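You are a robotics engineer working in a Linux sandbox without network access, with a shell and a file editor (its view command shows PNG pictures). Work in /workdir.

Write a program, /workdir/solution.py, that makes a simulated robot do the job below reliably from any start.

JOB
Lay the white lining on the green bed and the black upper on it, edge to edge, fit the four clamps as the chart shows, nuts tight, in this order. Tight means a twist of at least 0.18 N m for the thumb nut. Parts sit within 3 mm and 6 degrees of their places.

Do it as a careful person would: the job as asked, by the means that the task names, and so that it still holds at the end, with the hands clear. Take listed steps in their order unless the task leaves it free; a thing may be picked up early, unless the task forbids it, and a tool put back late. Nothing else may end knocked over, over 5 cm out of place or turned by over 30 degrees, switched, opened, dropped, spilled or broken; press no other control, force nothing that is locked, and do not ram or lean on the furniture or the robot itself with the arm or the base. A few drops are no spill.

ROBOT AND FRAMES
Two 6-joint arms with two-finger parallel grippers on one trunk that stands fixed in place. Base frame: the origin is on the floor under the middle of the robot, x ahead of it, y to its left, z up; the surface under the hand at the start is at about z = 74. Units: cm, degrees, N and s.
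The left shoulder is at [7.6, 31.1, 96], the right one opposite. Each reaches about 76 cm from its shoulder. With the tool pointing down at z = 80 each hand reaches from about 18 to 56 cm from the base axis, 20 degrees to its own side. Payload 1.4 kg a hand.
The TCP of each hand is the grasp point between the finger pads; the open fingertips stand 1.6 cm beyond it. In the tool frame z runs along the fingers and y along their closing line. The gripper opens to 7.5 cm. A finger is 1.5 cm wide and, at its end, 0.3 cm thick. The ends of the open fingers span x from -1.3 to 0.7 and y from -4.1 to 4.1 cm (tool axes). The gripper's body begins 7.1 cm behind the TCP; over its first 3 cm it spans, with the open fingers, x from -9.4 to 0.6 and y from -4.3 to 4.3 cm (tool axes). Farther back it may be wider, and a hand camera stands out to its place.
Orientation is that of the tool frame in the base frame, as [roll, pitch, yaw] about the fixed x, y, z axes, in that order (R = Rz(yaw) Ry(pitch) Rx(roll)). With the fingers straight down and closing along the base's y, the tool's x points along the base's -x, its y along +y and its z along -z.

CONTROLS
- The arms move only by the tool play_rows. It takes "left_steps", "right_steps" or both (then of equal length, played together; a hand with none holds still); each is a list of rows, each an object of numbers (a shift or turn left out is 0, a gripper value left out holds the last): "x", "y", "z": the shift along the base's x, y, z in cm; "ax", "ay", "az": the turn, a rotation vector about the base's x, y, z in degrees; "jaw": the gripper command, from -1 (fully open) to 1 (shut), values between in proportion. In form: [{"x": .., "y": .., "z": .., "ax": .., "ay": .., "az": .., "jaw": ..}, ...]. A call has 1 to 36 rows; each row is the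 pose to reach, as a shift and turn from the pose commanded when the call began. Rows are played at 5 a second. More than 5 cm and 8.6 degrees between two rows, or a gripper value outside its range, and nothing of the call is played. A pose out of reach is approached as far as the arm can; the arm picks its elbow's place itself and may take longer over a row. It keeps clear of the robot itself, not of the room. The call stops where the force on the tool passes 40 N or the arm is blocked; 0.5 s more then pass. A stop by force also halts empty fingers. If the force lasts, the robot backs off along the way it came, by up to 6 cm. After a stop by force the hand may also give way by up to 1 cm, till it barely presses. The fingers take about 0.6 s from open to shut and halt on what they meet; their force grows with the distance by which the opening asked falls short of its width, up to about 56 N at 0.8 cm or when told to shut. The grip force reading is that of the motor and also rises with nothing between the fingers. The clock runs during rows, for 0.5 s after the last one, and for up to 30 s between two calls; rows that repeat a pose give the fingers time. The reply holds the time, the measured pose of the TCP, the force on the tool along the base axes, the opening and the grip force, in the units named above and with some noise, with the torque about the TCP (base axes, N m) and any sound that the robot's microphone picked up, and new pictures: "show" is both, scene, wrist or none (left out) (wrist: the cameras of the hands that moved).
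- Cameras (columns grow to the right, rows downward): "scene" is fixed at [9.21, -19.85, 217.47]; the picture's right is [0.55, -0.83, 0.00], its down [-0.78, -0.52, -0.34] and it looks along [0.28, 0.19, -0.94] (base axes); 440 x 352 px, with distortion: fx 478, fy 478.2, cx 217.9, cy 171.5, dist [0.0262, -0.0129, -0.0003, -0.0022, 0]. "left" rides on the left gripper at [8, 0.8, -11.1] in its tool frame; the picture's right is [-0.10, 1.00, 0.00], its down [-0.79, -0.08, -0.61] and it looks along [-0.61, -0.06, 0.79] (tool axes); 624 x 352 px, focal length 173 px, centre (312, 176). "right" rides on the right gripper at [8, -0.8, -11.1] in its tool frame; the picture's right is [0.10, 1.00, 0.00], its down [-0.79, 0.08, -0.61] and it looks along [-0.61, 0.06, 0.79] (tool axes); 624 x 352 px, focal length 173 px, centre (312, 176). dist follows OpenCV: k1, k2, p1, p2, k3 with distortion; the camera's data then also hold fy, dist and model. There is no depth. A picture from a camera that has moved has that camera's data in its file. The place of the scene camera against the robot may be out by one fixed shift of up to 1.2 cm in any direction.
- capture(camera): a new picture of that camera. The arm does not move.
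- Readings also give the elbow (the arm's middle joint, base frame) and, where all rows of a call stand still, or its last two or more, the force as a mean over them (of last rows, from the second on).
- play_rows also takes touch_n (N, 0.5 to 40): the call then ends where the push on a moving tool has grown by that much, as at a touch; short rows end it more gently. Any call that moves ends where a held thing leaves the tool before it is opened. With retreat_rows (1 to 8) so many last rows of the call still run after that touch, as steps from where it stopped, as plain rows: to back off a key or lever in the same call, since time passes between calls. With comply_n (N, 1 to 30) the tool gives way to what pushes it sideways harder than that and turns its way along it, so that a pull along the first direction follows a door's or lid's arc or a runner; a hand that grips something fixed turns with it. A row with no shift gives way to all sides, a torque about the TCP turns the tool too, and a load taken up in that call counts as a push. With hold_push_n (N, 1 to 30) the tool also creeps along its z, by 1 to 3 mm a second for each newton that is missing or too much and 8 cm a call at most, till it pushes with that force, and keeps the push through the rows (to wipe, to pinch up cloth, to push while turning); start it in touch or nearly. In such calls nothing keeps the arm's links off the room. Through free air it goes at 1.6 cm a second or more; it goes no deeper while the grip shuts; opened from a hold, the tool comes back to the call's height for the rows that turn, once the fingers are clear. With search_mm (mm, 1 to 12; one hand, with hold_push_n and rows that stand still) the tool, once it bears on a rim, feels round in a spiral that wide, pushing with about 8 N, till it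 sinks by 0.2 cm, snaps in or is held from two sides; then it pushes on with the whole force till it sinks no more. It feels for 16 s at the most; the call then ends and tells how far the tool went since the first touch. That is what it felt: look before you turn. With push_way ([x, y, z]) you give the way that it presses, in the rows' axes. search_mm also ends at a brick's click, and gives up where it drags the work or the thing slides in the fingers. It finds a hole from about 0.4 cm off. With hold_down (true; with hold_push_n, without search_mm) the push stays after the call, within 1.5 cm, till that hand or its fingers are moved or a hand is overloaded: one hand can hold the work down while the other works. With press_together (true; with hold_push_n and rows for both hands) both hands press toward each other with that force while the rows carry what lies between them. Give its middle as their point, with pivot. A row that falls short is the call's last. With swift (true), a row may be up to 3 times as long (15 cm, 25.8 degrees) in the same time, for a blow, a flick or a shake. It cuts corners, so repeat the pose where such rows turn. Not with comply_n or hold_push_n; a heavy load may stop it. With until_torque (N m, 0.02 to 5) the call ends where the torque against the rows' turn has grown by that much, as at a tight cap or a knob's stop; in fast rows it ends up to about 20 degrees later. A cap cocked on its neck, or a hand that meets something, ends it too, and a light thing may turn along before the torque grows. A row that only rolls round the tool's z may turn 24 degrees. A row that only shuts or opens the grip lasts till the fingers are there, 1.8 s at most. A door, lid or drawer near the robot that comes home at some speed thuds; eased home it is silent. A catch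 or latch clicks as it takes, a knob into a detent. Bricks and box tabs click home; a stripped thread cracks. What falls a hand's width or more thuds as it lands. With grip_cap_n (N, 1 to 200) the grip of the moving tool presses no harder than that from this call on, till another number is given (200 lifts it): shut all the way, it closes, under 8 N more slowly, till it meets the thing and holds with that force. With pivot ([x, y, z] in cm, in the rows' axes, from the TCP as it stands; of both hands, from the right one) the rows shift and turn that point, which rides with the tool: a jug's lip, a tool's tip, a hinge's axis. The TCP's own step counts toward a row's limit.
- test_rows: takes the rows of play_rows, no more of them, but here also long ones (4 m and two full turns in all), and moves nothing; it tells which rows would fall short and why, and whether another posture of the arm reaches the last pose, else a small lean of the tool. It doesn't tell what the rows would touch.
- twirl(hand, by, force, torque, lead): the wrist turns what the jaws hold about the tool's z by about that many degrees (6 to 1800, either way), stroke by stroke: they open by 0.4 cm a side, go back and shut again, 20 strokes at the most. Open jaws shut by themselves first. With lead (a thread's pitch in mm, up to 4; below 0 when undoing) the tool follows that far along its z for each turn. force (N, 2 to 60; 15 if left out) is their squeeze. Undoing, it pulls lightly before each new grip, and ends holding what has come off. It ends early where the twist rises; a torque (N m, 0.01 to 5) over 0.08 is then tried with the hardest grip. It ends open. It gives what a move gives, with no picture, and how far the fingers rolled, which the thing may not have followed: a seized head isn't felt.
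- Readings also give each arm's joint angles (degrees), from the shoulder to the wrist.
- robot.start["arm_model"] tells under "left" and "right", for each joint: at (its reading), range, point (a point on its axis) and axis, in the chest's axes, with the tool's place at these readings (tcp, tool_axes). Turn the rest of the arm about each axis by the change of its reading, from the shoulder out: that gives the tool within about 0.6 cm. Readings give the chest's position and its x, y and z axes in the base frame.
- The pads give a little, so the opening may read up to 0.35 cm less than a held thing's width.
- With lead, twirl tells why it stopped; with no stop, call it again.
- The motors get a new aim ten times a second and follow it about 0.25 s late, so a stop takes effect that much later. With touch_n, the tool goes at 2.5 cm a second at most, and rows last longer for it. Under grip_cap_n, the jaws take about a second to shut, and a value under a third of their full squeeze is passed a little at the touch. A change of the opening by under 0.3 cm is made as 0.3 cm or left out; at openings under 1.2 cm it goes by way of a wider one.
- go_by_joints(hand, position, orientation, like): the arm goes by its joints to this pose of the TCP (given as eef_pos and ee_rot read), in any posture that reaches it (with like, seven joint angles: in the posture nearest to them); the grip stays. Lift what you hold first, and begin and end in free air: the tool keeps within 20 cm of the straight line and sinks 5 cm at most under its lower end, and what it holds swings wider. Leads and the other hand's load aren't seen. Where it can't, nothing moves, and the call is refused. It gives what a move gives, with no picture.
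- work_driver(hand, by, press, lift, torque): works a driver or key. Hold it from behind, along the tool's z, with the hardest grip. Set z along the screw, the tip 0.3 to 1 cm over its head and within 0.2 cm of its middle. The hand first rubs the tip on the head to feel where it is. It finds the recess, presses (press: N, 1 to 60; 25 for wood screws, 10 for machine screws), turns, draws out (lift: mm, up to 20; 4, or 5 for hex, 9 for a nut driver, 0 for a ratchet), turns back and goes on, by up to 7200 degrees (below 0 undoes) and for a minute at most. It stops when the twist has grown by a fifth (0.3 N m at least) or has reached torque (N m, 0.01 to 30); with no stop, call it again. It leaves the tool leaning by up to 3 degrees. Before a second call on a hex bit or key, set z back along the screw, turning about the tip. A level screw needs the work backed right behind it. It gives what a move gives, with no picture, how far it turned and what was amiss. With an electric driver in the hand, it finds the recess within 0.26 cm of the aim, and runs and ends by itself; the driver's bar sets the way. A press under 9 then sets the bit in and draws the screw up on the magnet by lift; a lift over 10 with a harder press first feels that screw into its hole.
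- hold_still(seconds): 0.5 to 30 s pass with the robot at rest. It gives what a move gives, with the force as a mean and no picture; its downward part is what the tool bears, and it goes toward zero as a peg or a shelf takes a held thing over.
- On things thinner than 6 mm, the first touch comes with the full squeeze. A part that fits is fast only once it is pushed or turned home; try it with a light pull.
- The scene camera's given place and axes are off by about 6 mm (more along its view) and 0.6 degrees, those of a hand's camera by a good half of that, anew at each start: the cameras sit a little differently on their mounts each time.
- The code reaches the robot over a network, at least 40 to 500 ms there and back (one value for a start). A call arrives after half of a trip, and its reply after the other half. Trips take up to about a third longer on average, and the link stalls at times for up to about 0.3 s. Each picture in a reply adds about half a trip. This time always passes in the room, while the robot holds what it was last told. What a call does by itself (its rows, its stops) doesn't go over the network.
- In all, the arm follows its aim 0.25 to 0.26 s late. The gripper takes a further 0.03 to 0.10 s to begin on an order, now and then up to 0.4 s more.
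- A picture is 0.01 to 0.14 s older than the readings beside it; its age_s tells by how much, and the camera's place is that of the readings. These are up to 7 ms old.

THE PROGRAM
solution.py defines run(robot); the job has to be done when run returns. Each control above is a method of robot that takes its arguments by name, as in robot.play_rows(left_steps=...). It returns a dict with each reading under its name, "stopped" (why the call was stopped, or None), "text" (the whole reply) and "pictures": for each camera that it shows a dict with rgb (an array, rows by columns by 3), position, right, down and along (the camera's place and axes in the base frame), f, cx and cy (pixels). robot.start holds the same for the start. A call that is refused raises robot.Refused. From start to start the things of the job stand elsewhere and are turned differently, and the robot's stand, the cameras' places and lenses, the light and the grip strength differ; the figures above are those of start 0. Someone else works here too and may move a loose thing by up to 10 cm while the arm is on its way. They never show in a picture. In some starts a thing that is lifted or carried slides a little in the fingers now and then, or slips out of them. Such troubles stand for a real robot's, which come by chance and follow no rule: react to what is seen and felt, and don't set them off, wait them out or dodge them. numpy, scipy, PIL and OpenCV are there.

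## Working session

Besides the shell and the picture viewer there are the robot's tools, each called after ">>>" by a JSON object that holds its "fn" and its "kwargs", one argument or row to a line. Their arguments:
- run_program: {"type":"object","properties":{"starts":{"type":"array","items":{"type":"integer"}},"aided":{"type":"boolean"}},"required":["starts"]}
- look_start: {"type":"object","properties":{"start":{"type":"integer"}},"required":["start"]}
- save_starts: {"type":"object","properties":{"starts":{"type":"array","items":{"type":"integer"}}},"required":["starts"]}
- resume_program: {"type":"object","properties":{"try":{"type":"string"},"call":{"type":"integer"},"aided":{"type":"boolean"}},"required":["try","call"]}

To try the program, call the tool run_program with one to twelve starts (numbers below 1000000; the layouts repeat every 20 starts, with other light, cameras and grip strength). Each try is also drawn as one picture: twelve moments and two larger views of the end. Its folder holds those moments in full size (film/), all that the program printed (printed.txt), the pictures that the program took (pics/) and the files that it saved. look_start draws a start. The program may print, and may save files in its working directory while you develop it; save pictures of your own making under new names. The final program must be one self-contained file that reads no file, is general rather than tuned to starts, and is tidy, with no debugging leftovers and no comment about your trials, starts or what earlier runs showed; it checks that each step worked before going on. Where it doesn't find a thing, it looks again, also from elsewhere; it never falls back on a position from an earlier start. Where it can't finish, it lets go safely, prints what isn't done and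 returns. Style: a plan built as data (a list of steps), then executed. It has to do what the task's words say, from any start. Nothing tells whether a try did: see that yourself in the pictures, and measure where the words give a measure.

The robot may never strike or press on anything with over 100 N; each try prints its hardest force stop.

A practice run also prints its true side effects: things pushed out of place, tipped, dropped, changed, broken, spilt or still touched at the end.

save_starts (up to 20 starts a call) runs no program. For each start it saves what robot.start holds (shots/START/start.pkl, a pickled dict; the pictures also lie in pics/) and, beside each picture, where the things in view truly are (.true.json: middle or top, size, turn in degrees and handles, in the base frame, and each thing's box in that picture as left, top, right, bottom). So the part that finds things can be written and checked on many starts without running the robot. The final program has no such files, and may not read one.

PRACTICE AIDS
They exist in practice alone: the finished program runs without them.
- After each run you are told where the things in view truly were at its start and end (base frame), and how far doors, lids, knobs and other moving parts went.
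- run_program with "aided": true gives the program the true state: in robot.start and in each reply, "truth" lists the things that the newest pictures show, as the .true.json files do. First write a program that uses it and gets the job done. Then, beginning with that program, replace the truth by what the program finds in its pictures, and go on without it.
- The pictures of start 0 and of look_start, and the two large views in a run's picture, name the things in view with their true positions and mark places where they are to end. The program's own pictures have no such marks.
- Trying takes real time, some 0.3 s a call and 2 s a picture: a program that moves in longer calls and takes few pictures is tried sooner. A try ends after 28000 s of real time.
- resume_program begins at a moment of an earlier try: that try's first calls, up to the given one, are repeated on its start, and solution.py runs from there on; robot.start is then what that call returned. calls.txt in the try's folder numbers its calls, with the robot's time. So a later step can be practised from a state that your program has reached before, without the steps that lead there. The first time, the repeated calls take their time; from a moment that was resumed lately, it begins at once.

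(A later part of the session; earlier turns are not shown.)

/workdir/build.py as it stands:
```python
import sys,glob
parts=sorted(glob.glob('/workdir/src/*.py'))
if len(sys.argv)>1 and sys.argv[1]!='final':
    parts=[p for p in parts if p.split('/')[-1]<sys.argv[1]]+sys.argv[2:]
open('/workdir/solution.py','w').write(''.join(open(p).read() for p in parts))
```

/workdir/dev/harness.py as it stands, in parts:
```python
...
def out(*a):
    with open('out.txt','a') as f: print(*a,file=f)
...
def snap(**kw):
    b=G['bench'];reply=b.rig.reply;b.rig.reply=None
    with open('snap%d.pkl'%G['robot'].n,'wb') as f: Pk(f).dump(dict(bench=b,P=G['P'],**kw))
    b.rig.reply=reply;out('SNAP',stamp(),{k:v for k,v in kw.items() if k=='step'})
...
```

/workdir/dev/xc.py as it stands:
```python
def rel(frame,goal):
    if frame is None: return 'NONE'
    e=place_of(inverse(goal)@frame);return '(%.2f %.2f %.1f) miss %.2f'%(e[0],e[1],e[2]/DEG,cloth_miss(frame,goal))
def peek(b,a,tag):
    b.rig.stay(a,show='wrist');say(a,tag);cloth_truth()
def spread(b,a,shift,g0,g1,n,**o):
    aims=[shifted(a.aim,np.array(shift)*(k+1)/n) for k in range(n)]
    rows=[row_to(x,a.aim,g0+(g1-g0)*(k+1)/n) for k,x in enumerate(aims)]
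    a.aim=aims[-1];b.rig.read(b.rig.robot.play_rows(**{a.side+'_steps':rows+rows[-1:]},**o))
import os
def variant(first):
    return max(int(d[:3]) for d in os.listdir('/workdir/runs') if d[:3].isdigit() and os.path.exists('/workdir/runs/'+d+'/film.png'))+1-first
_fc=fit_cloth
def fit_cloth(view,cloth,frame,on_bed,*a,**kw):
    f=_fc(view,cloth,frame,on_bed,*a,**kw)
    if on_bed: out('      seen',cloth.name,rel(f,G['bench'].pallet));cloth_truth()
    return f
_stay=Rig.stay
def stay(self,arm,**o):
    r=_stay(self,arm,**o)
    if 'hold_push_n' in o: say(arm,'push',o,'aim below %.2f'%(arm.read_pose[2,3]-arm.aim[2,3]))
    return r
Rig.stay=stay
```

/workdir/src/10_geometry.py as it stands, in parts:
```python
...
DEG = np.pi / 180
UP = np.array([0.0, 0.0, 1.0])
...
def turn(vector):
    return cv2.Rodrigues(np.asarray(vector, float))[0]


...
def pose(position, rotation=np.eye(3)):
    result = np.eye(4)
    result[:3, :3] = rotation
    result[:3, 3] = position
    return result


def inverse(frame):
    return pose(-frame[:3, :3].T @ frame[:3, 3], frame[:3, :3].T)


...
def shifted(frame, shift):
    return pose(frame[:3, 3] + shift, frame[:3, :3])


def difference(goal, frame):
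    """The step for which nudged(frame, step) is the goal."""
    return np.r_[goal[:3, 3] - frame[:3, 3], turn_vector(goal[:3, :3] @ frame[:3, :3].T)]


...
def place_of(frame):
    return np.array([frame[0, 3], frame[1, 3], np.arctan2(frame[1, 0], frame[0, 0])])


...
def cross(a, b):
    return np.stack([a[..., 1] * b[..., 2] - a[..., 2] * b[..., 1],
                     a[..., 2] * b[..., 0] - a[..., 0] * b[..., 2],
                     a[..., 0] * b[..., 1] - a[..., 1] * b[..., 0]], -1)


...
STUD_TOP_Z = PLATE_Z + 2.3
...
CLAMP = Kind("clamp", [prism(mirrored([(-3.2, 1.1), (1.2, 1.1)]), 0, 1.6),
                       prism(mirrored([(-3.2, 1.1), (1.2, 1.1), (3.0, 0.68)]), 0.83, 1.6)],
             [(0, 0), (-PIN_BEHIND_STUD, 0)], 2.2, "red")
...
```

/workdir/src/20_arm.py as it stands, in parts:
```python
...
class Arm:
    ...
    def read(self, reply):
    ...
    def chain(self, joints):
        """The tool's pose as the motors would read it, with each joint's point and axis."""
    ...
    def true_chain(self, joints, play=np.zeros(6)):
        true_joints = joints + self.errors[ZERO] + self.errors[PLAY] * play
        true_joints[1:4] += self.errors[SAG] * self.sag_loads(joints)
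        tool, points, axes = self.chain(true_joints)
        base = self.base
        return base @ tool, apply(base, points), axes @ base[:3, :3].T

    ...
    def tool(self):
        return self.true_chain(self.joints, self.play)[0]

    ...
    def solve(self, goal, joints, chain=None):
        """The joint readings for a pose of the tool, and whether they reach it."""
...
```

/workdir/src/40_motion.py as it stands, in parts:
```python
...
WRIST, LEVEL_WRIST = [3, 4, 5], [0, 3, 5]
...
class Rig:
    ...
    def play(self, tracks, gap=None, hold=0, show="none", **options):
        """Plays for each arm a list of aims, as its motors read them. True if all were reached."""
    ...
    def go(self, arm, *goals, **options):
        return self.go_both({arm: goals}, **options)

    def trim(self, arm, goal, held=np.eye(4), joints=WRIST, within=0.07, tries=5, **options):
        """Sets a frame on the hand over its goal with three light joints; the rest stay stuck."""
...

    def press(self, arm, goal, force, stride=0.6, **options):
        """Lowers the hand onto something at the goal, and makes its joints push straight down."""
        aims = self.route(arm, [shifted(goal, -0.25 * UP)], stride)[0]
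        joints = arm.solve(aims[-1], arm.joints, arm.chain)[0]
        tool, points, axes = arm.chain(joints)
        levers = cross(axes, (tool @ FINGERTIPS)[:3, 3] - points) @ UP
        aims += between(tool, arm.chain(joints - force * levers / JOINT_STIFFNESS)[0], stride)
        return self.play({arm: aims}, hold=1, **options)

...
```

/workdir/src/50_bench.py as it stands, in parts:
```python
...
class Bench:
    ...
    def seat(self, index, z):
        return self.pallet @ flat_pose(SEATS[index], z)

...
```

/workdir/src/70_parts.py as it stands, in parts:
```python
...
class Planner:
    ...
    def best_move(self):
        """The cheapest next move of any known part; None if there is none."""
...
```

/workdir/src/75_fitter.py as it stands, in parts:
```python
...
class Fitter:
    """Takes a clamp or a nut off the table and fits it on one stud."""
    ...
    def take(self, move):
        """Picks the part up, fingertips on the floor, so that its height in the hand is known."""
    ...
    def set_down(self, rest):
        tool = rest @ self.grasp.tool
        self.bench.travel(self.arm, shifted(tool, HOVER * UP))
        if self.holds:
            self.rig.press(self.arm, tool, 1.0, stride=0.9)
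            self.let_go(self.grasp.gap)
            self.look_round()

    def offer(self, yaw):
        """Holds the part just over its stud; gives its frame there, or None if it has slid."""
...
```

>>> {"fn": "resume_program", "kwargs": {
  "try": "047_start1",
  "call": 130,
  "aided": true
}}

```text
start 1: the program ran to its end; ended at 412 s after 87 calls; force stops 0; side effects: none; picture: runs/049_start1/film.png
truly, at the start (base frame, cm): junior lining middle [30.2, 31.0, 74.1], its own corners [[38.5, 20.1, 74.1], [38.5, 41.9, 74.1], [20.4, 35.8, 74.1], [20.4, 26.2, 74.1]], 100% lying open; junior upper middle [30.2, -32.0, 74.2], its own corners [[38.5, -42.9, 74.2], [38.5, -21.1, 74.2], [20.4, -27.2, 74.2], [20.4, -36.8, 74.2]], 100% lying open; finger clamp middle [63.4, 26.4, 74.8], turned -21.0 degrees; finger clamp middle [52.5, 20.3, 74.8], turned 63.0 degrees; finger clamp middle [51.6, 8.0, 74.8], turned -14.0 degrees; finger clamp middle [45.0, 29.9, 74.8], turned -57.0 degrees; thumb nut middle [41.8, -21.5, 74.7], turned 72.0 degrees; thumb nut middle [51.4, -5.9, 74.7], turned -49.0 degrees; thumb nut middle [43.7, -37.9, 74.7], turned 90.0 degrees; thumb nut middle [54.7, -39.3, 74.7], turned -81.0 degrees; left insole middle [29.3, -53.7, 75.2], turned -90.0 degrees; left midsole middle [29.3, -63.5, 74.7], turned -90.0 degrees; side pad middle [44.5, -53.5, 74.4], turned -90.0 degrees; ball pad middle [44.5, -59.0, 74.4], turned -90.0 degrees; heel cushion middle [44.5, -65.0, 74.4], turned -90.0 degrees; shank middle [50.7, -59.0, 75.2], turned 0.0 degrees
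truly, at the end (base frame, cm): junior lining middle [33.3, -0.5, 75.2], its own corners [[41.7, -11.2, 75.2], [41.5, 10.4, 75.2], [23.5, 4.1, 75.2], [23.6, -5.2, 75.2]], 100% lying open; junior upper middle [33.7, -0.8, 75.5], its own corners [[42.0, -11.7, 75.5], [42.0, 10.0, 75.5], [24.1, 3.8, 75.6], [23.9, -5.6, 75.6]], 100% lying open; finger clamp middle [63.4, 26.4, 74.8], turned -21.0 degrees; finger clamp middle [35.7, 11.0, 75.6], turned 101.0 degrees; finger clamp middle [51.6, 8.0, 74.8], turned -14.0 degrees; finger clamp middle [45.0, 29.9, 74.8], turned -57.0 degrees; thumb nut middle [41.8, -21.5, 74.7], turned 72.0 degrees; thumb nut middle [51.4, -5.9, 74.7], turned -49.0 degrees; thumb nut middle [43.7, -37.9, 74.7], turned 90.0 degrees; thumb nut middle [54.7, -39.3, 74.7], turned -81.0 degrees; left insole middle [29.3, -53.7, 75.2], turned -90.0 degrees; left midsole middle [29.3, -63.5, 74.7], turned -90.0 degrees; side pad middle [44.5, -53.5, 74.4], turned -90.0 degrees; chart middle [67.0, -1.8, 87.3], turned -92.0 degrees; ball pad middle [44.5, -59.0, 74.4], turned -90.0 degrees; heel cushion middle [44.5, -65.0, 74.4], turned -90.0 degrees
```

```bash
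cd /workdir; cat runs/049_start1/out.txt | cut -c1-200; python3 - <<'E'
import pickle,numpy as np
np.set_printoptions(precision=2,suppress=True,linewidth=200,sign=' ',floatmode='fixed')
L=pickle.load(open('/workdir/runs/049_start1/j.pkl','rb'))
q0=L[0][1]
for t,q,a,T in L: print(t.ljust(8),q-q0,a-q)
E
```

```text
trim 0 0 [-0.1  -0.33  0.  ] q [ 34.4   23.28 108.1   39.67  80.57 -40.03] lag [-0.17  0.25  0.58 -0.57  0.07 -0.05]
trim 0 1 [ 0.05 -0.03  0.05] q [ 34.44  23.35 108.04  39.61  79.37 -40.  ] lag [-0.21  0.16  0.64 -0.75 -0.38 -0.07]
trim 0 2 [ 0.02 -0.06  0.03] q [ 34.36  23.34 108.01  39.67  79.36 -40.08] lag [-0.13  0.18  0.67 -0.95 -0.37  0.01]
trim 0 3 [-0.02  0.12  0.04] q [ 34.29  23.28 108.1   39.25  78.75 -40.11] lag [-0.06  0.24  0.58 -0.68  0.02  0.03]
trim 0 4 [ 0.43 -0.07  0.17] q [ 34.4   23.3  108.43  39.95  78.9  -40.06] lag [-0.17  0.22  0.26 -0.03  0.64 -0.01]
trim 0 5 [ 0.1  -0.01  0.22] q [ 34.47  23.36 108.45  39.08  79.52 -40.05] lag [-0.24  0.16  0.23 -0.57  0.68 -0.03]
trim 0 end [ 0.03 -0.09  0.19]
trim 1 0 [0.03 0.02 0.  ] q [ 34.51  23.27 108.54  38.9   80.02 -39.59] lag [-0.28  0.25  0.15 -0.62  0.36  0.12]
trim 1 end [0.03 0.02 0.  ]
trim 2 0 [-0.25 -0.14  0.  ] q [ 34.51  23.27 108.54  38.9   80.02 -39.59] lag [-0.28  0.25  0.15 -0.62  0.36  0.12]
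trim 2 1 [-0.12 -0.08 -0.  ] q [ 34.38  23.3  108.47  39.26  79.16 -39.49] lag [-0.15  0.22  0.22  0.41 -0.46  0.02]
trim 2 end [ 0.03 -0.01  0.02]
trim 3 0 [-0.01 -0.19  0.  ] q [ 34.34  23.22 108.62  39.26  78.6  -39.46] lag [-0.11  0.3   0.06  0.63 -0.4  -0.  ]
trim 3 1 [0.11 0.02 0.03] q [ 34.4   23.29 108.56  39.19  77.89 -39.52] lag [-0.17  0.22  0.13 -0.63 -0.32  0.05]
trim 3 2 [0.09 0.03 0.05] q [ 34.38  23.3  108.6   39.03  78.15 -39.21] lag [-0.16  0.21  0.09 -0.7   0.51  0.25]
trim 3 3 [ 0.04 -0.04  0.04] q [ 34.31  23.23 108.67  38.94  78.25 -39.07] lag [-0.09  0.27  0.02 -0.72  0.63  0.11]
trim 3 4 [-0.12 -0.03  0.02] q [ 34.29  23.29 108.53  38.85  78.33 -39.55] lag [-0.06  0.21  0.16 -0.73  0.55 -0.25]
trim 3 end [0.03 0.03 0.03]
END 217 t412 w121
start    [ 0.00  0.00  0.00  0.00  0.00  0.00] [-0.10  0.89  0.59 -0.74  0.45 -0.34]
ramp3    [ 0.05 -0.01  0.14  0.08  0.06  0.02] [-0.15  0.90  0.45 -0.67  0.54 -0.21]
ramp3    [ 0.21 -0.03  0.66 -0.06  0.25  0.04] [-0.31  0.92 -0.07 -0.38  0.51 -0.08]
ramp3    [-0.04  0.00  0.66 -0.03  0.17  0.07] [-0.06  0.88 -0.07 -0.25  0.73  0.04]
ramp3    [-0.01 -0.06  0.73 -0.11  0.26  0.12] [-0.09  0.95 -0.14 -0.03  0.79  0.14]
ramp3    [ 0.02 -0.03  0.72 -0.05  0.48  0.24] [-0.12  0.92 -0.13  0.06  0.72  0.17]
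ramp3    [ 0.07 -0.01  0.71 -0.06  0.63  0.28] [-0.17  0.89 -0.12  0.22  0.73  0.28]
ramp3    [ 0.04 -0.01  0.70 -0.04  0.78  0.35] [-0.14  0.90 -0.11  0.35  0.72  0.35]
ramp3    [ 0.07  0.04  0.73  0.21  1.31  0.84] [-0.17  0.85 -0.14  0.26  0.35  0.02]
ramp3    [ 0.00  0.06  0.71  0.22  1.30  0.77] [-0.10  0.83 -0.12  0.39  0.50  0.23]
ramp3    [ 0.00 -0.02  0.74  0.25  1.31  0.88] [-0.11  0.91 -0.15  0.51  0.64  0.28]
ramp3    [ 0.05  0.08  0.76  0.46  1.71  0.89] [-0.16  0.80 -0.17  0.46  0.39  0.41]
ramp3    [-0.00  0.12  0.76  0.48  1.64  0.93] [-0.10  0.77 -0.17  0.58  0.62  0.53]
ramp3    [ 0.02  0.08  0.79  0.48  1.64  0.95] [-0.12  0.81 -0.20  0.73  0.76  0.66]
ramp3    [ 0.00  0.14  0.83  1.11  1.83  1.45] [-0.10  0.75 -0.24  0.25  0.72  0.31]
ramp3    [-0.06  0.08  0.81  1.12  1.76  1.40] [-0.04  0.81 -0.22  0.10  0.64  0.21]
ramp3    [-0.02  0.15  0.76  1.17  1.83  1.43] [-0.08  0.73 -0.16 -0.11  0.42  0.03]
ramp3    [-0.04  0.10  0.81  1.10  1.76  1.41] [-0.06  0.78 -0.20 -0.19  0.34 -0.11]
ramp3    [-0.03  0.12  0.80  1.08  1.77  1.42] [-0.07  0.75 -0.19 -0.33  0.19 -0.27]
ramp3    [-0.02  0.16  0.73  1.15  1.73  1.13] [-0.08  0.70 -0.11 -0.55  0.07 -0.13]
ramp3    [ 0.08  0.12  0.79  0.80  1.68  0.97] [-0.18  0.74 -0.16 -0.35 -0.03 -0.12]
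ramp3    [ 0.08  0.24  0.66  0.95  1.66  0.95] [-0.18  0.62 -0.02 -0.65 -0.16 -0.26]
ramp3    [ 0.01  0.12  0.81  0.67  1.66  0.72] [-0.11  0.74 -0.17 -0.53 -0.31 -0.17]
ramp3    [ 0.09  0.13  0.83  0.63  1.67  0.80] [-0.20  0.73 -0.18 -0.66 -0.47 -0.40]
ramp3    [ 0.00  0.22  0.68  0.66  1.08  0.60] [-0.10  0.63 -0.02 -0.83 -0.03 -0.36]
ramp3    [ 0.04  0.24  0.68  0.65  1.08  0.54] [-0.14  0.61 -0.01 -0.98 -0.17 -0.45]
ramp3    [ 0.15  0.19  0.70  0.17  0.89  0.41] [-0.26  0.65 -0.03 -0.65 -0.14 -0.47]
ramp3    [ 0.10  0.20  0.69  0.17  0.90  0.47] [-0.21  0.64 -0.01 -0.81 -0.29 -0.67]
ramp3    [ 0.00  0.17  0.74 -0.32  0.69  0.23] [-0.11  0.67 -0.05 -0.47 -0.24 -0.58]
ramp3    [ 0.07  0.25  0.69 -0.26  0.76 -0.31] [-0.17  0.58  0.01 -0.69 -0.45 -0.20]
ramp3    [ 0.08  0.20  0.74 -0.34  0.70 -0.28] [-0.19  0.63 -0.04 -0.76 -0.54 -0.37]
ramp3    [-0.11  0.21  0.69 -0.30  0.09 -0.58] [ 0.01  0.62  0.01 -0.95 -0.09 -0.22]
ramp3    [-0.02  0.21  0.69 -0.31  0.11 -0.49] [-0.08  0.61  0.02 -1.09 -0.25 -0.47]
held     [-0.02  0.20  0.70 -0.38  0.03 -0.58] [-0.09  0.61  0.02 -1.02 -0.17 -0.38]
ramp0    [ 0.00  0.21  0.69 -0.43  0.09 -0.65] [ 0.04  0.75  0.18 -0.98 -0.23 -0.31]
ramp0    [-0.06  0.45  0.59 -0.68 -0.08 -0.90] [ 0.26  0.66  0.43 -0.73 -0.06 -0.06]
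ramp0    [ 0.17  0.37  0.64 -0.72  0.00 -0.85] [ 0.18  0.90  0.53 -0.69 -0.14 -0.11]
ramp0    [ 0.30  0.47  0.64 -0.83  0.01 -0.82] [ 0.19  0.94  0.68 -0.58 -0.15 -0.14]
ramp0    [ 0.39  0.44  0.97 -0.93 -0.22 -0.87] [ 0.26  1.12  0.50 -0.48  0.08 -0.09]
ramp0    [ 0.59  0.80  0.98 -0.95 -0.16 -0.82] [ 0.21  0.91  0.64 -0.46  0.03 -0.14]
ramp0    [ 0.69  0.86  1.29 -0.97 -0.26 -0.87] [ 0.26  1.01  0.48 -0.44  0.12 -0.09]
ramp0    [ 1.08  1.03  1.33 -1.03 -0.12 -0.79] [ 0.01  0.99  0.59 -0.37 -0.02 -0.17]
ramp0    [ 1.04  1.38  1.30 -0.85 -0.24 -0.90] [ 0.21  0.78  0.77 -0.55  0.10 -0.05]
ramp0    [ 1.13  1.41  1.55 -0.93 -0.32 -0.94] [ 0.27  0.90  0.67 -0.48  0.19 -0.01]
ramp0    [ 1.58  1.50  1.68 -0.88 -0.19 -0.82] [-0.03  0.96  0.69 -0.53  0.05 -0.13]
ramp0    [ 1.80  1.48  2.21 -1.10 -0.21 -0.84] [-0.10  1.13  0.31 -0.30  0.07 -0.12]
ramp0    [ 1.76  1.70  2.43 -1.11 -0.25 -0.93] [ 0.08  1.07  0.23 -0.30  0.11 -0.03]
ramp0    [ 1.98  1.71  2.75 -1.24 -0.18 -0.84] [ 0.02  1.21  0.06 -0.17  0.04 -0.12]
ramp0    [ 1.93  1.73  2.74 -1.18 -0.26 -0.90] [-0.08  1.03 -0.07 -0.23  0.12 -0.06]
ramp0    [ 1.87  1.66  2.83 -1.34 -0.25 -0.84] [-0.18  0.96 -0.31 -0.07  0.11 -0.12]
ramp0    [ 1.68  1.75  2.69 -1.13 -0.27 -0.95] [-0.13  0.71 -0.31 -0.28  0.13 -0.01]
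ramp0    [ 1.54  1.72  2.53 -1.16 -0.32 -0.97] [-0.14  0.59 -0.30 -0.25  0.19  0.01]
ramp0    [ 1.51  1.63  2.47 -1.30 -0.15 -0.86] [-0.26  0.53 -0.39 -0.12  0.02 -0.10]
ramp0    [ 1.38  1.70  2.36 -1.17 -0.24 -1.00] [-0.29  0.31 -0.43 -0.24  0.10  0.03]
ramp0    [ 1.28  1.73  1.97 -1.17 -0.13 -0.85] [-0.34  0.13 -0.18 -0.25 -0.00 -0.11]
ramp0    [ 1.17  1.66  1.87 -1.21 -0.20 -0.93] [-0.38  0.05 -0.24 -0.21  0.06 -0.03]
ramp0    [ 0.77  1.58  1.66 -1.07 -0.19 -0.91] [-0.13 -0.03 -0.18 -0.35  0.05 -0.05]
ramp0    [ 0.68  1.62  1.47 -0.99 -0.25 -0.90] [-0.19 -0.21 -0.13 -0.42  0.12 -0.06]
ramp0    [ 0.53  1.57  1.49 -1.09 -0.25 -0.93] [-0.19 -0.31 -0.31 -0.32  0.11 -0.03]
ramp0    [ 0.35  1.43  1.32 -1.12 -0.31 -1.06] [-0.17 -0.33 -0.28 -0.30  0.18  0.10]
ramp0    [ 0.29  1.38  1.35 -1.17 -0.23 -1.01] [-0.26 -0.42 -0.47 -0.24  0.10  0.04]
ramp0    [ 0.26  1.19  1.28 -1.34 -0.20 -0.99] [-0.37 -0.39 -0.54 -0.08  0.07  0.02]
ramp0    [-0.01  0.90  1.22 -1.26 -0.19 -1.01] [-0.26 -0.25 -0.63 -0.15  0.06  0.05]
ramp0    [-0.08  0.87  1.11 -1.27 -0.18 -0.96] [-0.34 -0.37 -0.67 -0.15  0.04 -0.01]
ramp0    [-0.20  0.68  0.82 -1.21 -0.15 -0.93] [-0.36 -0.33 -0.53 -0.20  0.01 -0.04]
ramp0    [-0.42  0.64  0.29 -1.25 -0.20 -1.05] [-0.29 -0.43 -0.16 -0.16  0.07  0.09]
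held     [-0.43  0.67  0.22 -1.21 -0.20 -1.06] [-0.28 -0.46 -0.08 -0.20  0.07  0.09]
dither0  [-0.16  0.69  0.29 -1.21 -0.02 -0.71] [-0.13  0.30  0.07 -0.52  0.17 -0.17]
dither1  [-0.43  0.70  0.81 -1.04 -0.21 -0.79] [ 0.06  0.22 -0.38 -0.05  0.20  0.30]
dither0  [-0.57  0.62  0.85 -0.63 -0.33 -0.98] [-0.16  0.01 -0.23 -0.17  0.13  0.07]
dither1  [-0.75  0.59  0.44 -0.45 -0.04 -0.52] [-0.13 -0.07  0.42 -0.29  0.23 -0.05]
dither0  [-1.74 -0.45  0.52 -0.24 -0.23 -0.71] [-0.09  0.28 -0.15 -0.38  0.28  0.27]
dither1  [-0.73 -1.15 -0.21  1.14 -0.04 -0.39] [-0.17  0.25  0.58 -0.57  0.07 -0.05]
```

```bash
cd /workdir
cat > dev/x14.py <<'E'
def experiment(b,st):
    rig=b.rig
    if 'f' not in st:
        f=Fitter(b,CLAMP,0)
        while True:
            m=f.planner.best_move()
            if f.take(m): break
        goal=f.offer(place_of(b.seat(0,0))[2]);snap(f=f,goal=goal)
    else: f,goal=st['f'],st['goal']
    a=f.arm;top=shifted(goal,(STUD_TOP_Z-goal[2,3])*UP)
    def P(): return (inverse(top)@a.tool@f.held)[:3,3]
    def at(x,y,z,tilt): return top@pose([x,y,z],turn([0,tilt*DEG,0]))@inverse(f.held)
    for tilt,y in ((0,0),(0,0.12),(0,-0.12),(12,0),(12,0.2),(12,-0.2),(12,0.35)):
        rig.go(a,shifted(a.tool,(STUD_TOP_Z+1.2-f.height)*UP),stride=0.6)
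        rig.go(a,at(0.5,y,1.5,tilt),at(0.5,y,0.4,tilt),stride=0.5,hold=2)
        rig.trim(a,at(0.5,y,0.4,tilt)@f.held,f.held,within=0.1,tries=3)
        s='tilt %d y %.2f start %s'%(tilt,y,P())
        rig.press(a,shifted(a.tool,(STUD_TOP_Z-f.height)*UP),1.5,0.4);s+=' down %s:'%P()
        for k in range(12):
            rig.play({a:[shifted(a.aim,-0.2*top[:3,0])]});s+=' %.2f,%.2f,%.2f |'%tuple(P())
            if P()[2]<-0.4 or P()[0]<-0.7: break
        out(s)
E
python3 build.py 90 dev/harness.py dev/xc.py dev/xp.py dev/x14.py; python3 -c "import solution"
```

```text
(no output)
```

>>> {"fn": "resume_program", "kwargs": {
  "try": "047_start1",
  "call": 130,
  "aided": true
}}

```text
start 1: the program ran to its end; ended at 319 s after 9 calls; force stops 0; side effects: pallet clamp3 is still touched; picture: runs/050_start1/film.png
truly, at the start (base frame, cm): junior lining middle [30.2, 31.0, 74.1], its own corners [[38.5, 20.1, 74.1], [38.5, 41.9, 74.1], [20.4, 35.8, 74.1], [20.4, 26.2, 74.1]], 100% lying open; junior upper middle [30.2, -32.0, 74.2], its own corners [[38.5, -42.9, 74.2], [38.5, -21.1, 74.2], [20.4, -27.2, 74.2], [20.4, -36.8, 74.2]], 100% lying open; finger clamp middle [63.4, 26.4, 74.8], turned -21.0 degrees; finger clamp middle [52.5, 20.3, 74.8], turned 63.0 degrees; finger clamp middle [51.6, 8.0, 74.8], turned -14.0 degrees; finger clamp middle [45.0, 29.9, 74.8], turned -57.0 degrees; thumb nut middle [41.8, -21.5, 74.7], turned 72.0 degrees; thumb nut middle [51.4, -5.9, 74.7], turned -49.0 degrees; thumb nut middle [43.7, -37.9, 74.7], turned 90.0 degrees; thumb nut middle [54.7, -39.3, 74.7], turned -81.0 degrees; left insole middle [29.3, -53.7, 75.2], turned -90.0 degrees; left midsole middle [29.3, -63.5, 74.7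], turned -90.0 degrees; side pad middle [44.5, -53.5, 74.4], turned -90.0 degrees; ball pad middle [44.5, -59.0, 74.4], turned -90.0 degrees; heel cushion middle [44.5, -65.0, 74.4], turned -90.0 degrees; shank middle [50.7, -59.0, 75.2], turned 0.0 degrees
truly, at the end (base frame, cm): junior lining middle [33.3, -0.5, 75.2], its own corners [[41.7, -11.2, 75.2], [41.5, 10.4, 75.2], [23.5, 4.1, 75.2], [23.6, -5.2, 75.2]], 100% lying open; junior upper middle [33.7, -0.8, 75.5], its own corners [[42.0, -11.7, 75.5], [42.0, 10.0, 75.5], [24.1, 3.8, 75.6], [23.9, -5.6, 75.6]], 100% lying open; finger clamp middle [63.4, 26.4, 74.8], turned -21.0 degrees; finger clamp middle [35.7, 11.0, 75.6], turned 101.0 degrees; finger clamp middle [51.6, 8.0, 74.8], turned -14.0 degrees; finger clamp middle [45.8, 23.0, 78.4], turned -50.0 degrees; thumb nut middle [41.8, -21.5, 74.7], turned 72.0 degrees; thumb nut middle [51.4, -5.9, 74.7], turned -49.0 degrees; thumb nut middle [43.7, -37.9, 74.7], turned 90.0 degrees; thumb nut middle [54.7, -39.3, 74.7], turned -81.0 degrees; left insole middle [29.3, -53.7, 75.2], turned -90.0 degrees; insole rest middle [29.3, -53.7, 74.5], turned -90.0 degrees; left midsole middle [29.3, -63.5, 74.7], turned -90.0 degrees; side pad middle [44.5, -53.5, 74.4], turned -90.0 degrees; chart middle [67.0, -1.8, 87.3], turned -92.0 degrees; ball pad middle [44.5, -59.0, 74.4], turned -90.0 degrees
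```

```bash
cd /workdir; grep -v "capture\| look " runs/050_start1/out.txt | cut -c1-400 | sed 's/  */ /g'
```

```text
130 t301 w2 PLAN clamp 0 known [c 12 31 S) c 19 9 ?) n 9 -21 S) n 11 -37 ?) n 22 -39 ?) n 19 -5 S) c 31 27 ?)]
 MOVE l y180p0 [12.19 30.69] -> [-6. 21.5] cost 9.8
131 t305 w7 NOT AS PLANNED
131 t305 w7 TAKE False 4.51
131 t305 w9 PLAN clamp 0 known [c 12 24 ?) c 31 27 ?) c 19 9 ?) n 9 -21 S) n 11 -37 ?) n 22 -39 ?) n 19 -5 S)]
 MOVE l y180p0 [12.28 23.63] -> [-6. 21.5] cost 11.5
 found est-true [ 0.08 0.02 -0.03] yaw 0.3 true at [12.84 23.86 74. ] tilt 0
139 t319 w26 TAKE True 2.13
Traceback (most recent call last):
 File "solution.py", line 2020, in run
 try: experiment(G['bench'],st)
 ~~~~~~~~~~^^^^^^^^^^^^^^^
 File "solution.py", line 2097, in experiment
 goal=f.offer(place_of(b.seat(0,0))[2]);snap(f=f,goal=goal)
 File "solution.py", line 2059, in g
 r=f(self,*a,**kw);after(self,r,*a,**kw);return r
 File "solution.py", line 1806, in offer
 tool = goal @ inverse(self.held)
 ~~~~~~~^^^^^^^^^^^
 File "solution.py", line 34, in inverse
 return pose(-frame[:3, :3].T @ frame[:3, 3], frame[:3, :3].T)
 ~~~~~^^^^^^^^
TypeError: 'NoneType' object is not subscriptable

END 139 t319 w26
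```

```bash
cd /workdir; python3 - <<'E'
s=open('dev/x14.py').read()
s=s.replace("            if f.take(m): break\n","            if f.take(m):\n                if m.rest is None: break\n                f.set_down(m.rest)\n")
open('dev/x14.py','w').write(s)
E
python3 build.py 90 dev/harness.py dev/xc.py dev/xp.py dev/x14.py; python3 -c "import solution"
```

```text
(no output)
```

>>> {"fn": "resume_program", "kwargs": {
  "try": "047_start1",
  "call": 130,
  "aided": true
}}

```text
start 1: the program ran to its end; ended at 459 s after 111 calls; force stops 0; side effects: pallet clamp3 is still touched; picture: runs/051_start1/film.png
truly, at the start (base frame, cm): junior lining middle [30.2, 31.0, 74.1], its own corners [[38.5, 20.1, 74.1], [38.5, 41.9, 74.1], [20.4, 35.8, 74.1], [20.4, 26.2, 74.1]], 100% lying open; junior upper middle [30.2, -32.0, 74.2], its own corners [[38.5, -42.9, 74.2], [38.5, -21.1, 74.2], [20.4, -27.2, 74.2], [20.4, -36.8, 74.2]], 100% lying open; finger clamp middle [63.4, 26.4, 74.8], turned -21.0 degrees; finger clamp middle [52.5, 20.3, 74.8], turned 63.0 degrees; finger clamp middle [51.6, 8.0, 74.8], turned -14.0 degrees; finger clamp middle [45.0, 29.9, 74.8], turned -57.0 degrees; thumb nut middle [41.8, -21.5, 74.7], turned 72.0 degrees; thumb nut middle [51.4, -5.9, 74.7], turned -49.0 degrees; thumb nut middle [43.7, -37.9, 74.7], turned 90.0 degrees; thumb nut middle [54.7, -39.3, 74.7], turned -81.0 degrees; left insole middle [29.3, -53.7, 75.2], turned -90.0 degrees; left midsole middle [29.3, -63.5, 74.7], turned -90.0 degrees; side pad middle [44.5, -53.5, 74.4], turned -90.0 degrees; ball pad middle [44.5, -59.0, 74.4], turned -90.0 degrees; heel cushion middle [44.5, -65.0, 74.4], turned -90.0 degrees;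 shank middle [50.7, -59.0, 75.2], turned 0.0 degrees
truly, at the end (base frame, cm): junior lining middle [33.3, -0.5, 75.2], its own corners [[41.7, -11.2, 75.2], [41.5, 10.4, 75.2], [23.5, 4.1, 75.2], [23.6, -5.2, 75.2]], 100% lying open; junior upper middle [33.7, -0.8, 75.5], its own corners [[42.0, -11.7, 75.5], [42.0, 10.0, 75.5], [24.1, 3.8, 75.6], [23.9, -5.6, 75.6]], 100% lying open; finger clamp middle [63.4, 26.4, 74.8], turned -21.0 degrees; finger clamp middle [35.7, 11.0, 75.6], turned 101.0 degrees; finger clamp middle [51.6, 8.0, 74.8], turned -14.0 degrees; finger clamp middle [24.3, 7.6, 78.0], turned 128.0 degrees; thumb nut middle [41.8, -21.5, 74.7], turned 72.0 degrees; thumb nut middle [51.4, -5.9, 74.7], turned -49.0 degrees; thumb nut middle [43.7, -37.9, 74.7], turned 90.0 degrees; thumb nut middle [54.7, -39.3, 74.7], turned -81.0 degrees; left insole middle [29.3, -53.7, 75.2], turned -90.0 degrees; insole rest middle [29.3, -53.7, 74.5], turned -90.0 degrees; left midsole middle [29.3, -63.5, 74.7], turned -90.0 degrees; side pad middle [44.5, -53.5, 74.4], turned -90.0 degrees; ball pad middle [44.5, -59.0, 74.4], turned -90.0 degrees; heel cushion middle [44.5, -65.0, 74.4], turned -90.0 degrees
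```

```bash
cd /workdir; grep -v "capture\| look " runs/051_start1/out.txt | cut -c1-400 | sed 's/  */ /g' | tail -n +9
```

```text
144 t327 w41 PLAN clamp 0 known [c 19 9 S) c -6 22 S) n 9 -21 S) n 19 -5 S) c 31 27 S) n 11 -37 ?) n 22 -39 ?)]
 MOVE l y-0p0 [-6.28 21.55] -> seat cost 1.4
 found est-true [ 0.16 0.08 -0. ] yaw -0.5 true at [-6.27 21.58 74. ] tilt 0
149 t345 w64 HELD [-0.01 -0.03 -0. ] [-0. 0. 0.5] gap 2.13 z 73.87
 held est-true [ 0.08 0.07 -0.13] yaw -0.4 true at [-6.27 21.58 74. ] tilt 0
150 t347 w67 TAKE True 2.13
152 t355 w80 HELD [ 0.02 -0.04 -0. ] [ 0. 0. -0.] gap 2.13 z 77.79
 held est-true [ 0.02 -0.16 -0.11] yaw -0.7 true at [-8.94 8.2 77.9 ] tilt 0
157 t360 w90 offer goal [ 0. -0.] [ 0.02 -0.04 2.72] yaw -0.2 F [-0.8 -0.1 1.3] Mz 0.02 gap 2.13 57.4
SNAP 157 t360 w90 {}
tilt 0 y 0.00 start [ 0.46 -0.07 0.36] down [ 0.4 -0.13 -0.01]: 0.10,-0.07,-0.29 | 0.09,-0.15,-0.45 |
tilt 0 y 0.12 start [0.47 0.18 0.35] down [ 0.45 0.24 -0.03]: 0.47,0.13,0.00 | 0.46,0.20,0.00 | 0.45,0.18,0.01 | 0.46,0.20,0.01 | 0.45,0.21,0.02 | 0.44,0.19,0.03 | 0.43,0.22,0.01 | 0.42,0.20,0.03 | 0.45,0.08,0.02 | 0.37,0.02,0.02 | 0.29,0.08,0.03 | 0.03,0.12,0.01 |
tilt 0 y -0.12 start [ 0.52 -0.18 0.35] down [ 0.45 -0.13 -0. ]: 0.45,-0.17,0.01 | 0.44,-0.08,0.00 | 0.45,-0.10,0.01 | 0.44,-0.10,0.02 | 0.27,-0.11,-0.03 | 0.09,-0.15,-0.39 | 0.02,-0.14,-0.54 |
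tilt 12 y 0.00 start [ 0.43 -0.01 0.4 ] down [ 0.44 -0. -0.07]: 0.47,-0.00,-0.06 | 0.46,0.01,-0.06 | 0.44,-0.02,-0.06 | 0.40,-0.01,-0.06 | -0.10,-0.13,-0.32 | -0.09,-0.16,-0.57 |
tilt 12 y 0.20 start [0.58 0.23 0.21] down [ 0.62 0.07 -0.07]: 0.65,0.04,-0.07 | 0.66,0.02,-0.06 | 0.63,0.04,-0.06 | 0.60,0.04,-0.06 | 0.59,0.03,-0.06 | 0.57,0.07,-0.05 | 0.58,0.03,-0.06 | 0.59,-0.00,-0.07 | 0.58,0.00,-0.07 | 0.56,0.01,-0.06 | 0.58,-0.03,-0.05 | 0.55,-0.06,-0.04 |
tilt 12 y -0.20 start [ 0.42 -0.2 0.31] down [ 0.29 -0.33 -0.08]: 0.28,-0.21,-0.08 | -0.09,-0.24,-0.46 |
tilt 12 y 0.35 start [0.49 0.37 0.31] down [ 0.33 0.27 -0.04]: 0.37,0.21,-0.04 | 0.36,0.17,-0.03 | 0.34,0.19,-0.00 | 0.32,0.12,-0.04 | 0.30,0.13,-0.01 | 0.29,0.09,-0.02 | 0.23,0.16,-0.01 | 0.23,0.09,-0.01 | 0.21,0.11,-0.01 | 0.24,0.21,-0.03 | 0.22,0.19,-0.02 | 0.20,0.19,-0.03 |
END 241 t458 w278
```

```bash
cd /workdir
python3 - <<'E'
def sub(path,old,new,count=1):
    s=open(path).read(); assert old in s,(path,old); open(path,'w').write(s.replace(old,new,count))
m='src/40_motion.py'
sub(m,'''    def press(self, arm, goal, force, stride=0.6, **options):''','''    def tap(self, arm, goal, held):
        """Lifts a frame on the hand a little and sets it down on its goal, as finely as can be.

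        The shoulder alone lifts and lowers it, so its way is known. Meanwhile the wrist's joints
        run up to their angles, always from the same side, so their friction is always the same.
        """
        tool, points, axes = arm.true_chain(arm.joints, arm.play)
        frame = tool @ held
        slopes = np.hstack([cross(axes, frame[:3, 3] - points), axes])[:, [0, 1, 2, 5]]
        joints, friction = arm.joints.copy(), arm.friction(arm.joints)
        joints[[1] + WRIST] += np.linalg.solve(slopes[[1] + WRIST].T,
                                               difference(goal, frame)[[0, 1, 2, 5]])
        lever = -slopes[1, 2]
        up = -friction[1] - 0.4 * DEG - 0.4 / lever
        down = friction[1] + max(0.5 / lever, 0.75 * DEG)
        joints[WRIST] += friction[WRIST]
        aims = [np.r_[arm.joints[0], joints[1] + up, arm.joints[2:]]]
        for shoulder, wrist in ((up, -2.4), (up, -2.4), (up, -1.2), (up, 0), (0, 0),
                                (down / 2, 0), (down, 0)):
            aims.append(joints + np.r_[0, shoulder, 0, [wrist * DEG] * 3])
        self.play({arm: [arm.chain(aim)[0] for aim in aims]}, swift=True)

    def press(self, arm, goal, force, stride=0.6, **options):''')
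E
cat > dev/x15.py <<'E'
def experiment(b,st):
    rig=b.rig;f,goal=st['f'],st['goal']
    a=f.arm;top=shifted(goal,(STUD_TOP_Z-goal[2,3])*UP);rng=np.random.default_rng(0)
    def P(): return (inverse(top)@a.tool@f.held)[:3,3]
    for k in range(16):
        t=np.r_[np.array([0.45,0.1])+rng.normal(size=2)*0.1*(k>5),0]
        rig.tap(a,top@pose(t),f.held);out('tap',t[:2],'err',P()-t,'q',a.joints/DEG,'lag',a.lag/DEG,'F',a.force[2])
    bias=np.zeros(3)
    for k in range(20):
        t=np.r_[np.array([0.03,-0.15])+rng.normal(size=2)*0.1,0]
        rig.tap(a,top@pose(t-bias),f.held);out('tap',t[:2],'at',P(),'IN' if P()[2]<-0.2 else '')
        if P()[2]<-0.2: rig.go(a,shifted(a.tool,1.2*UP),stride=0.6)
        else: bias[:2]+=0.5*(P()-t)[:2]
E
echo "051_start1 157" > dev/resume.txt; python3 build.py 90 dev/harness.py dev/xc.py dev/xp.py dev/x15.py; python3 -c "import solution"
```

```text
(no output)
```

>>> {"fn": "resume_program", "kwargs": {
  "try": "051_start1",
  "call": 157,
  "aided": true
}}

```text
start 1: the program ran to its end; ended at 463 s after 47 calls; force stops 0; side effects: pallet clamp3 is still touched; picture: runs/052_start1/film.png
truly, at the start (base frame, cm): junior lining middle [30.2, 31.0, 74.1], its own corners [[38.5, 20.1, 74.1], [38.5, 41.9, 74.1], [20.4, 35.8, 74.1], [20.4, 26.2, 74.1]], 100% lying open; junior upper middle [30.2, -32.0, 74.2], its own corners [[38.5, -42.9, 74.2], [38.5, -21.1, 74.2], [20.4, -27.2, 74.2], [20.4, -36.8, 74.2]], 100% lying open; finger clamp middle [63.4, 26.4, 74.8], turned -21.0 degrees; finger clamp middle [52.5, 20.3, 74.8], turned 63.0 degrees; finger clamp middle [51.6, 8.0, 74.8], turned -14.0 degrees; finger clamp middle [45.0, 29.9, 74.8], turned -57.0 degrees; thumb nut middle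 [41.8, -21.5, 74.7], turned 72.0 degrees; thumb nut middle [51.4, -5.9, 74.7], turned -49.0 degrees; thumb nut middle [43.7, -37.9, 74.7], turned 90.0 degrees; thumb nut middle [54.7, -39.3, 74.7], turned -81.0 degrees; left insole middle [29.3, -53.7, 75.2], turned -90.0 degrees; left midsole middle [29.3, -63.5, 74.7], turned -90.0 degrees; side pad middle [44.5, -53.5, 74.4], turned -90.0 degrees; ball pad middle [44.5, -59.0, 74.4], turned -90.0 degrees; heel cushion middle [44.5, -65.0, 74.4], turned -90.0 degrees; shank middle [50.7, -59.0, 75.2], turned 0.0 degrees
truly, at the end (base frame, cm): junior lining middle [33.3, -0.5, 75.2], its own corners [[41.7, -11.2, 75.2], [41.5, 10.4, 75.2], [23.5, 4.1, 75.2], [23.6, -5.2, 75.2]], 100% lying open; junior upper middle [33.7, -0.8, 75.5], its own corners [[42.0, -11.7, 75.5], [42.0, 10.0, 75.5], [24.1, 3.8, 75.6], [23.9, -5.6, 75.6]], 100% lying open; finger clamp middle [63.4, 26.4, 74.8], turned -21.0 degrees; finger clamp middle [35.7, 11.0, 75.6], turned 101.0 degrees; finger clamp middle [51.6, 8.0, 74.8], turned -14.0 degrees; finger clamp middle [24.0, 7.4, 78.9], turned 128.0 degrees; thumb nut middle [41.8, -21.5, 74.7], turned 72.0 degrees; thumb nut middle [51.4, -5.9, 74.7], turned -49.0 degrees; thumb nut middle [43.7, -37.9, 74.7], turned 90.0 degrees; thumb nut middle [54.7, -39.3, 74.7], turned -81.0 degrees; left insole middle [29.3, -53.7, 75.2], turned -90.0 degrees; left midsole middle [29.3, -63.5, 74.7], turned -90.0 degrees; side pad middle [44.5, -53.5, 74.4], turned -90.0 degrees; ball pad middle [44.5, -59.0, 74.4], turned -90.0 degrees; heel cushion middle [44.5, -65.0, 74.4], turned -90.0 degrees; shank middle [50.7, -59.0, 75.2], turned 0.0 degrees
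```

```bash
cd /workdir; grep -v "capture\| look " runs/052_start1/out.txt | cut -c1-400 | sed 's/  */ /g'
```

```text
tap [0.45 0.1 ] err [-0.06 0.1 -0. ] q [ 51.79 24.15 121.66 30.84 86.21 3.69] lag [ 0.09 1.39 0.49 -0.2 0.52 0.33] F 5.8
tap [0.45 0.1 ] err [ 0.17 -0.17 -0.01] q [ 51.89 24.47 121.15 31.04 85.89 3.39] lag [-0.1 1.45 0.51 0.16 0.41 0.34] F 3.7
tap [0.45 0.1 ] err [ 0.11 0.14 -0.04] q [ 51.85 24.67 120.99 31.3 86.49 3.74] lag [0.05 1.6 0.16 0.57 0.46 0.36] F 5.9
tap [0.45 0.1 ] err [ 0.04 -0.03 -0.06] q [ 51.8 24.81 120.86 31.57 85.86 3.5 ] lag [0.04 1.58 0.13 0.49 0.62 0.32] F 7.9
tap [0.45 0.1 ] err [ 0.03 0.11 -0.02] q [ 51.71 24.92 120.61 31.93 86.04 3.41] lag [0.09 1.58 0.24 0.28 0.38 0.38] F 6.6
tap [0.45 0.1 ] err [ 0.16 -0.2 -0.04] q [ 51.8 25.23 120.2 32.11 85.64 3.4 ] lag [-0.09 1.46 0.42 0.38 0.5 0.21] F 5.4
tap [0.22 0.08] err [-0.01 0. -0.02] q [ 51.86 25.32 120.18 32.94 86.3 3.96] lag [-0.06 1.74 0.01 0.49 0.39 0.02] F 5.3
tap [0.33 0.03] err [-0.28 0.05 -0.22] q [ 51.8 25.9 120.02 33.12 85.85 3.6 ] lag [0.06 1.14 0.16 0.08 0.69 0.33] F 0.4
tap [0.4 0.07] err [-0.08 0.05 -0. ] q [ 51.71 25.84 119.41 33.5 85.77 3.41] lag [ 0.09 1.31 0.61 -0.27 0.51 0.33] F 3.9
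tap [0.49 0.2 ] err [ 0.14 -0.1 -0.02] q [ 51.76 25.96 119.15 33.26 86.09 3.36] lag [-0.05 1.62 0.26 0.37 0.38 0.25] F 4.5
tap [0.44 0.24] err [-0.04 -0.13 -0.01] q [ 51.97 26. 119.15 33.72 86.67 3.87] lag [-0.21 1.78 -0. 0.44 0.35 0. ] F 3.5
tap [0.38 0.14] err [ 0.11 0.24 -0.03] q [ 51.8 26.11 119.04 33.63 86.78 4. ] lag [0.17 1.67 0.12 0.61 0.43 0.12] F 6.0
tap [0.54 0.11] err [-0.04 -0.01 -0.05] q [ 51.76 26.3 118.83 33.84 85.85 3.27] lag [0.04 1.53 0.21 0.23 0.43 0.36] F 6.0
tap [0.38 0.01] err [-0.01 0.04 -0.03] q [ 51.71 26.39 118.72 34.23 85.63 3.41] lag [0.05 1.66 0.1 0.4 0.44 0.3 ] F 4.7
tap [0.4 0.12] err [-0.17 0.05 -0.01] q [ 51.65 26.53 118.54 34.68 85.91 3.55] lag [0.07 1.59 0.19 0. 0.4 0.1 ] F 3.7
tap [0.35 0.08] err [ 0.1 -0.04 -0.04] q [ 51.63 26.91 118.01 34.84 85.51 3.13] lag [0.01 1.38 0.53 0.11 0.51 0.38] F 3.7
tap [ 0.01 -0.1 ] at [-0.04 -0.16 -0.39] IN
tap [ 0.05 -0.11] at [-0.02 -0.26 -0.34] IN
tap [-0.04 -0.16] at [-0.23 -0.32 0.06] 
tap [ 0.11 -0. ] at [0.21 0.17 0.01] 
tap [-0.1 0. ] at [-0.03 0.04 -0.33] IN
tap [ 0.16 -0.07] at [-0.05 -0.05 -0.34] IN
tap [ 0.06 -0.18] at [-0.07 -0.15 -0.25] IN
tap [0.18 0.05] at [-0.06 0.1 -0.41] IN
tap [ 0.21 -0.02] at [-0.08 -0.08 -0.45] IN
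tap [ 0.07 -0.27] at [ 0.12 -0.51 0.04] 
tap [ 0.03 -0.08] at [-0.11 0.08 0.04] 
tap [-0.1 -0.11] at [-0.06 0.02 -0.33] IN
tap [ 0.07 -0.08] at [-0.02 -0.12 -0.34] IN
tap [-0.09 -0.22] at [-0.17 -0.15 0.03] 
tap [-0.01 -0.27] at [-0.1 -0.25 -0.34] IN
tap [ 0.2 -0.2] at [ 0.27 -0.5 -0.02] 
tap [ 0.06 -0.18] at [-0.05 0.08 -0.04] 
tap [ 0.19 -0.02] at [ 0.3 0. -0.06] 
tap [ 0.09 -0.37] at [ 0.21 -0.33 0.02] 
tap [ 0.04 -0.08] at [-0.06 -0.11 -0.31] IN
END 204 t463 w179
```

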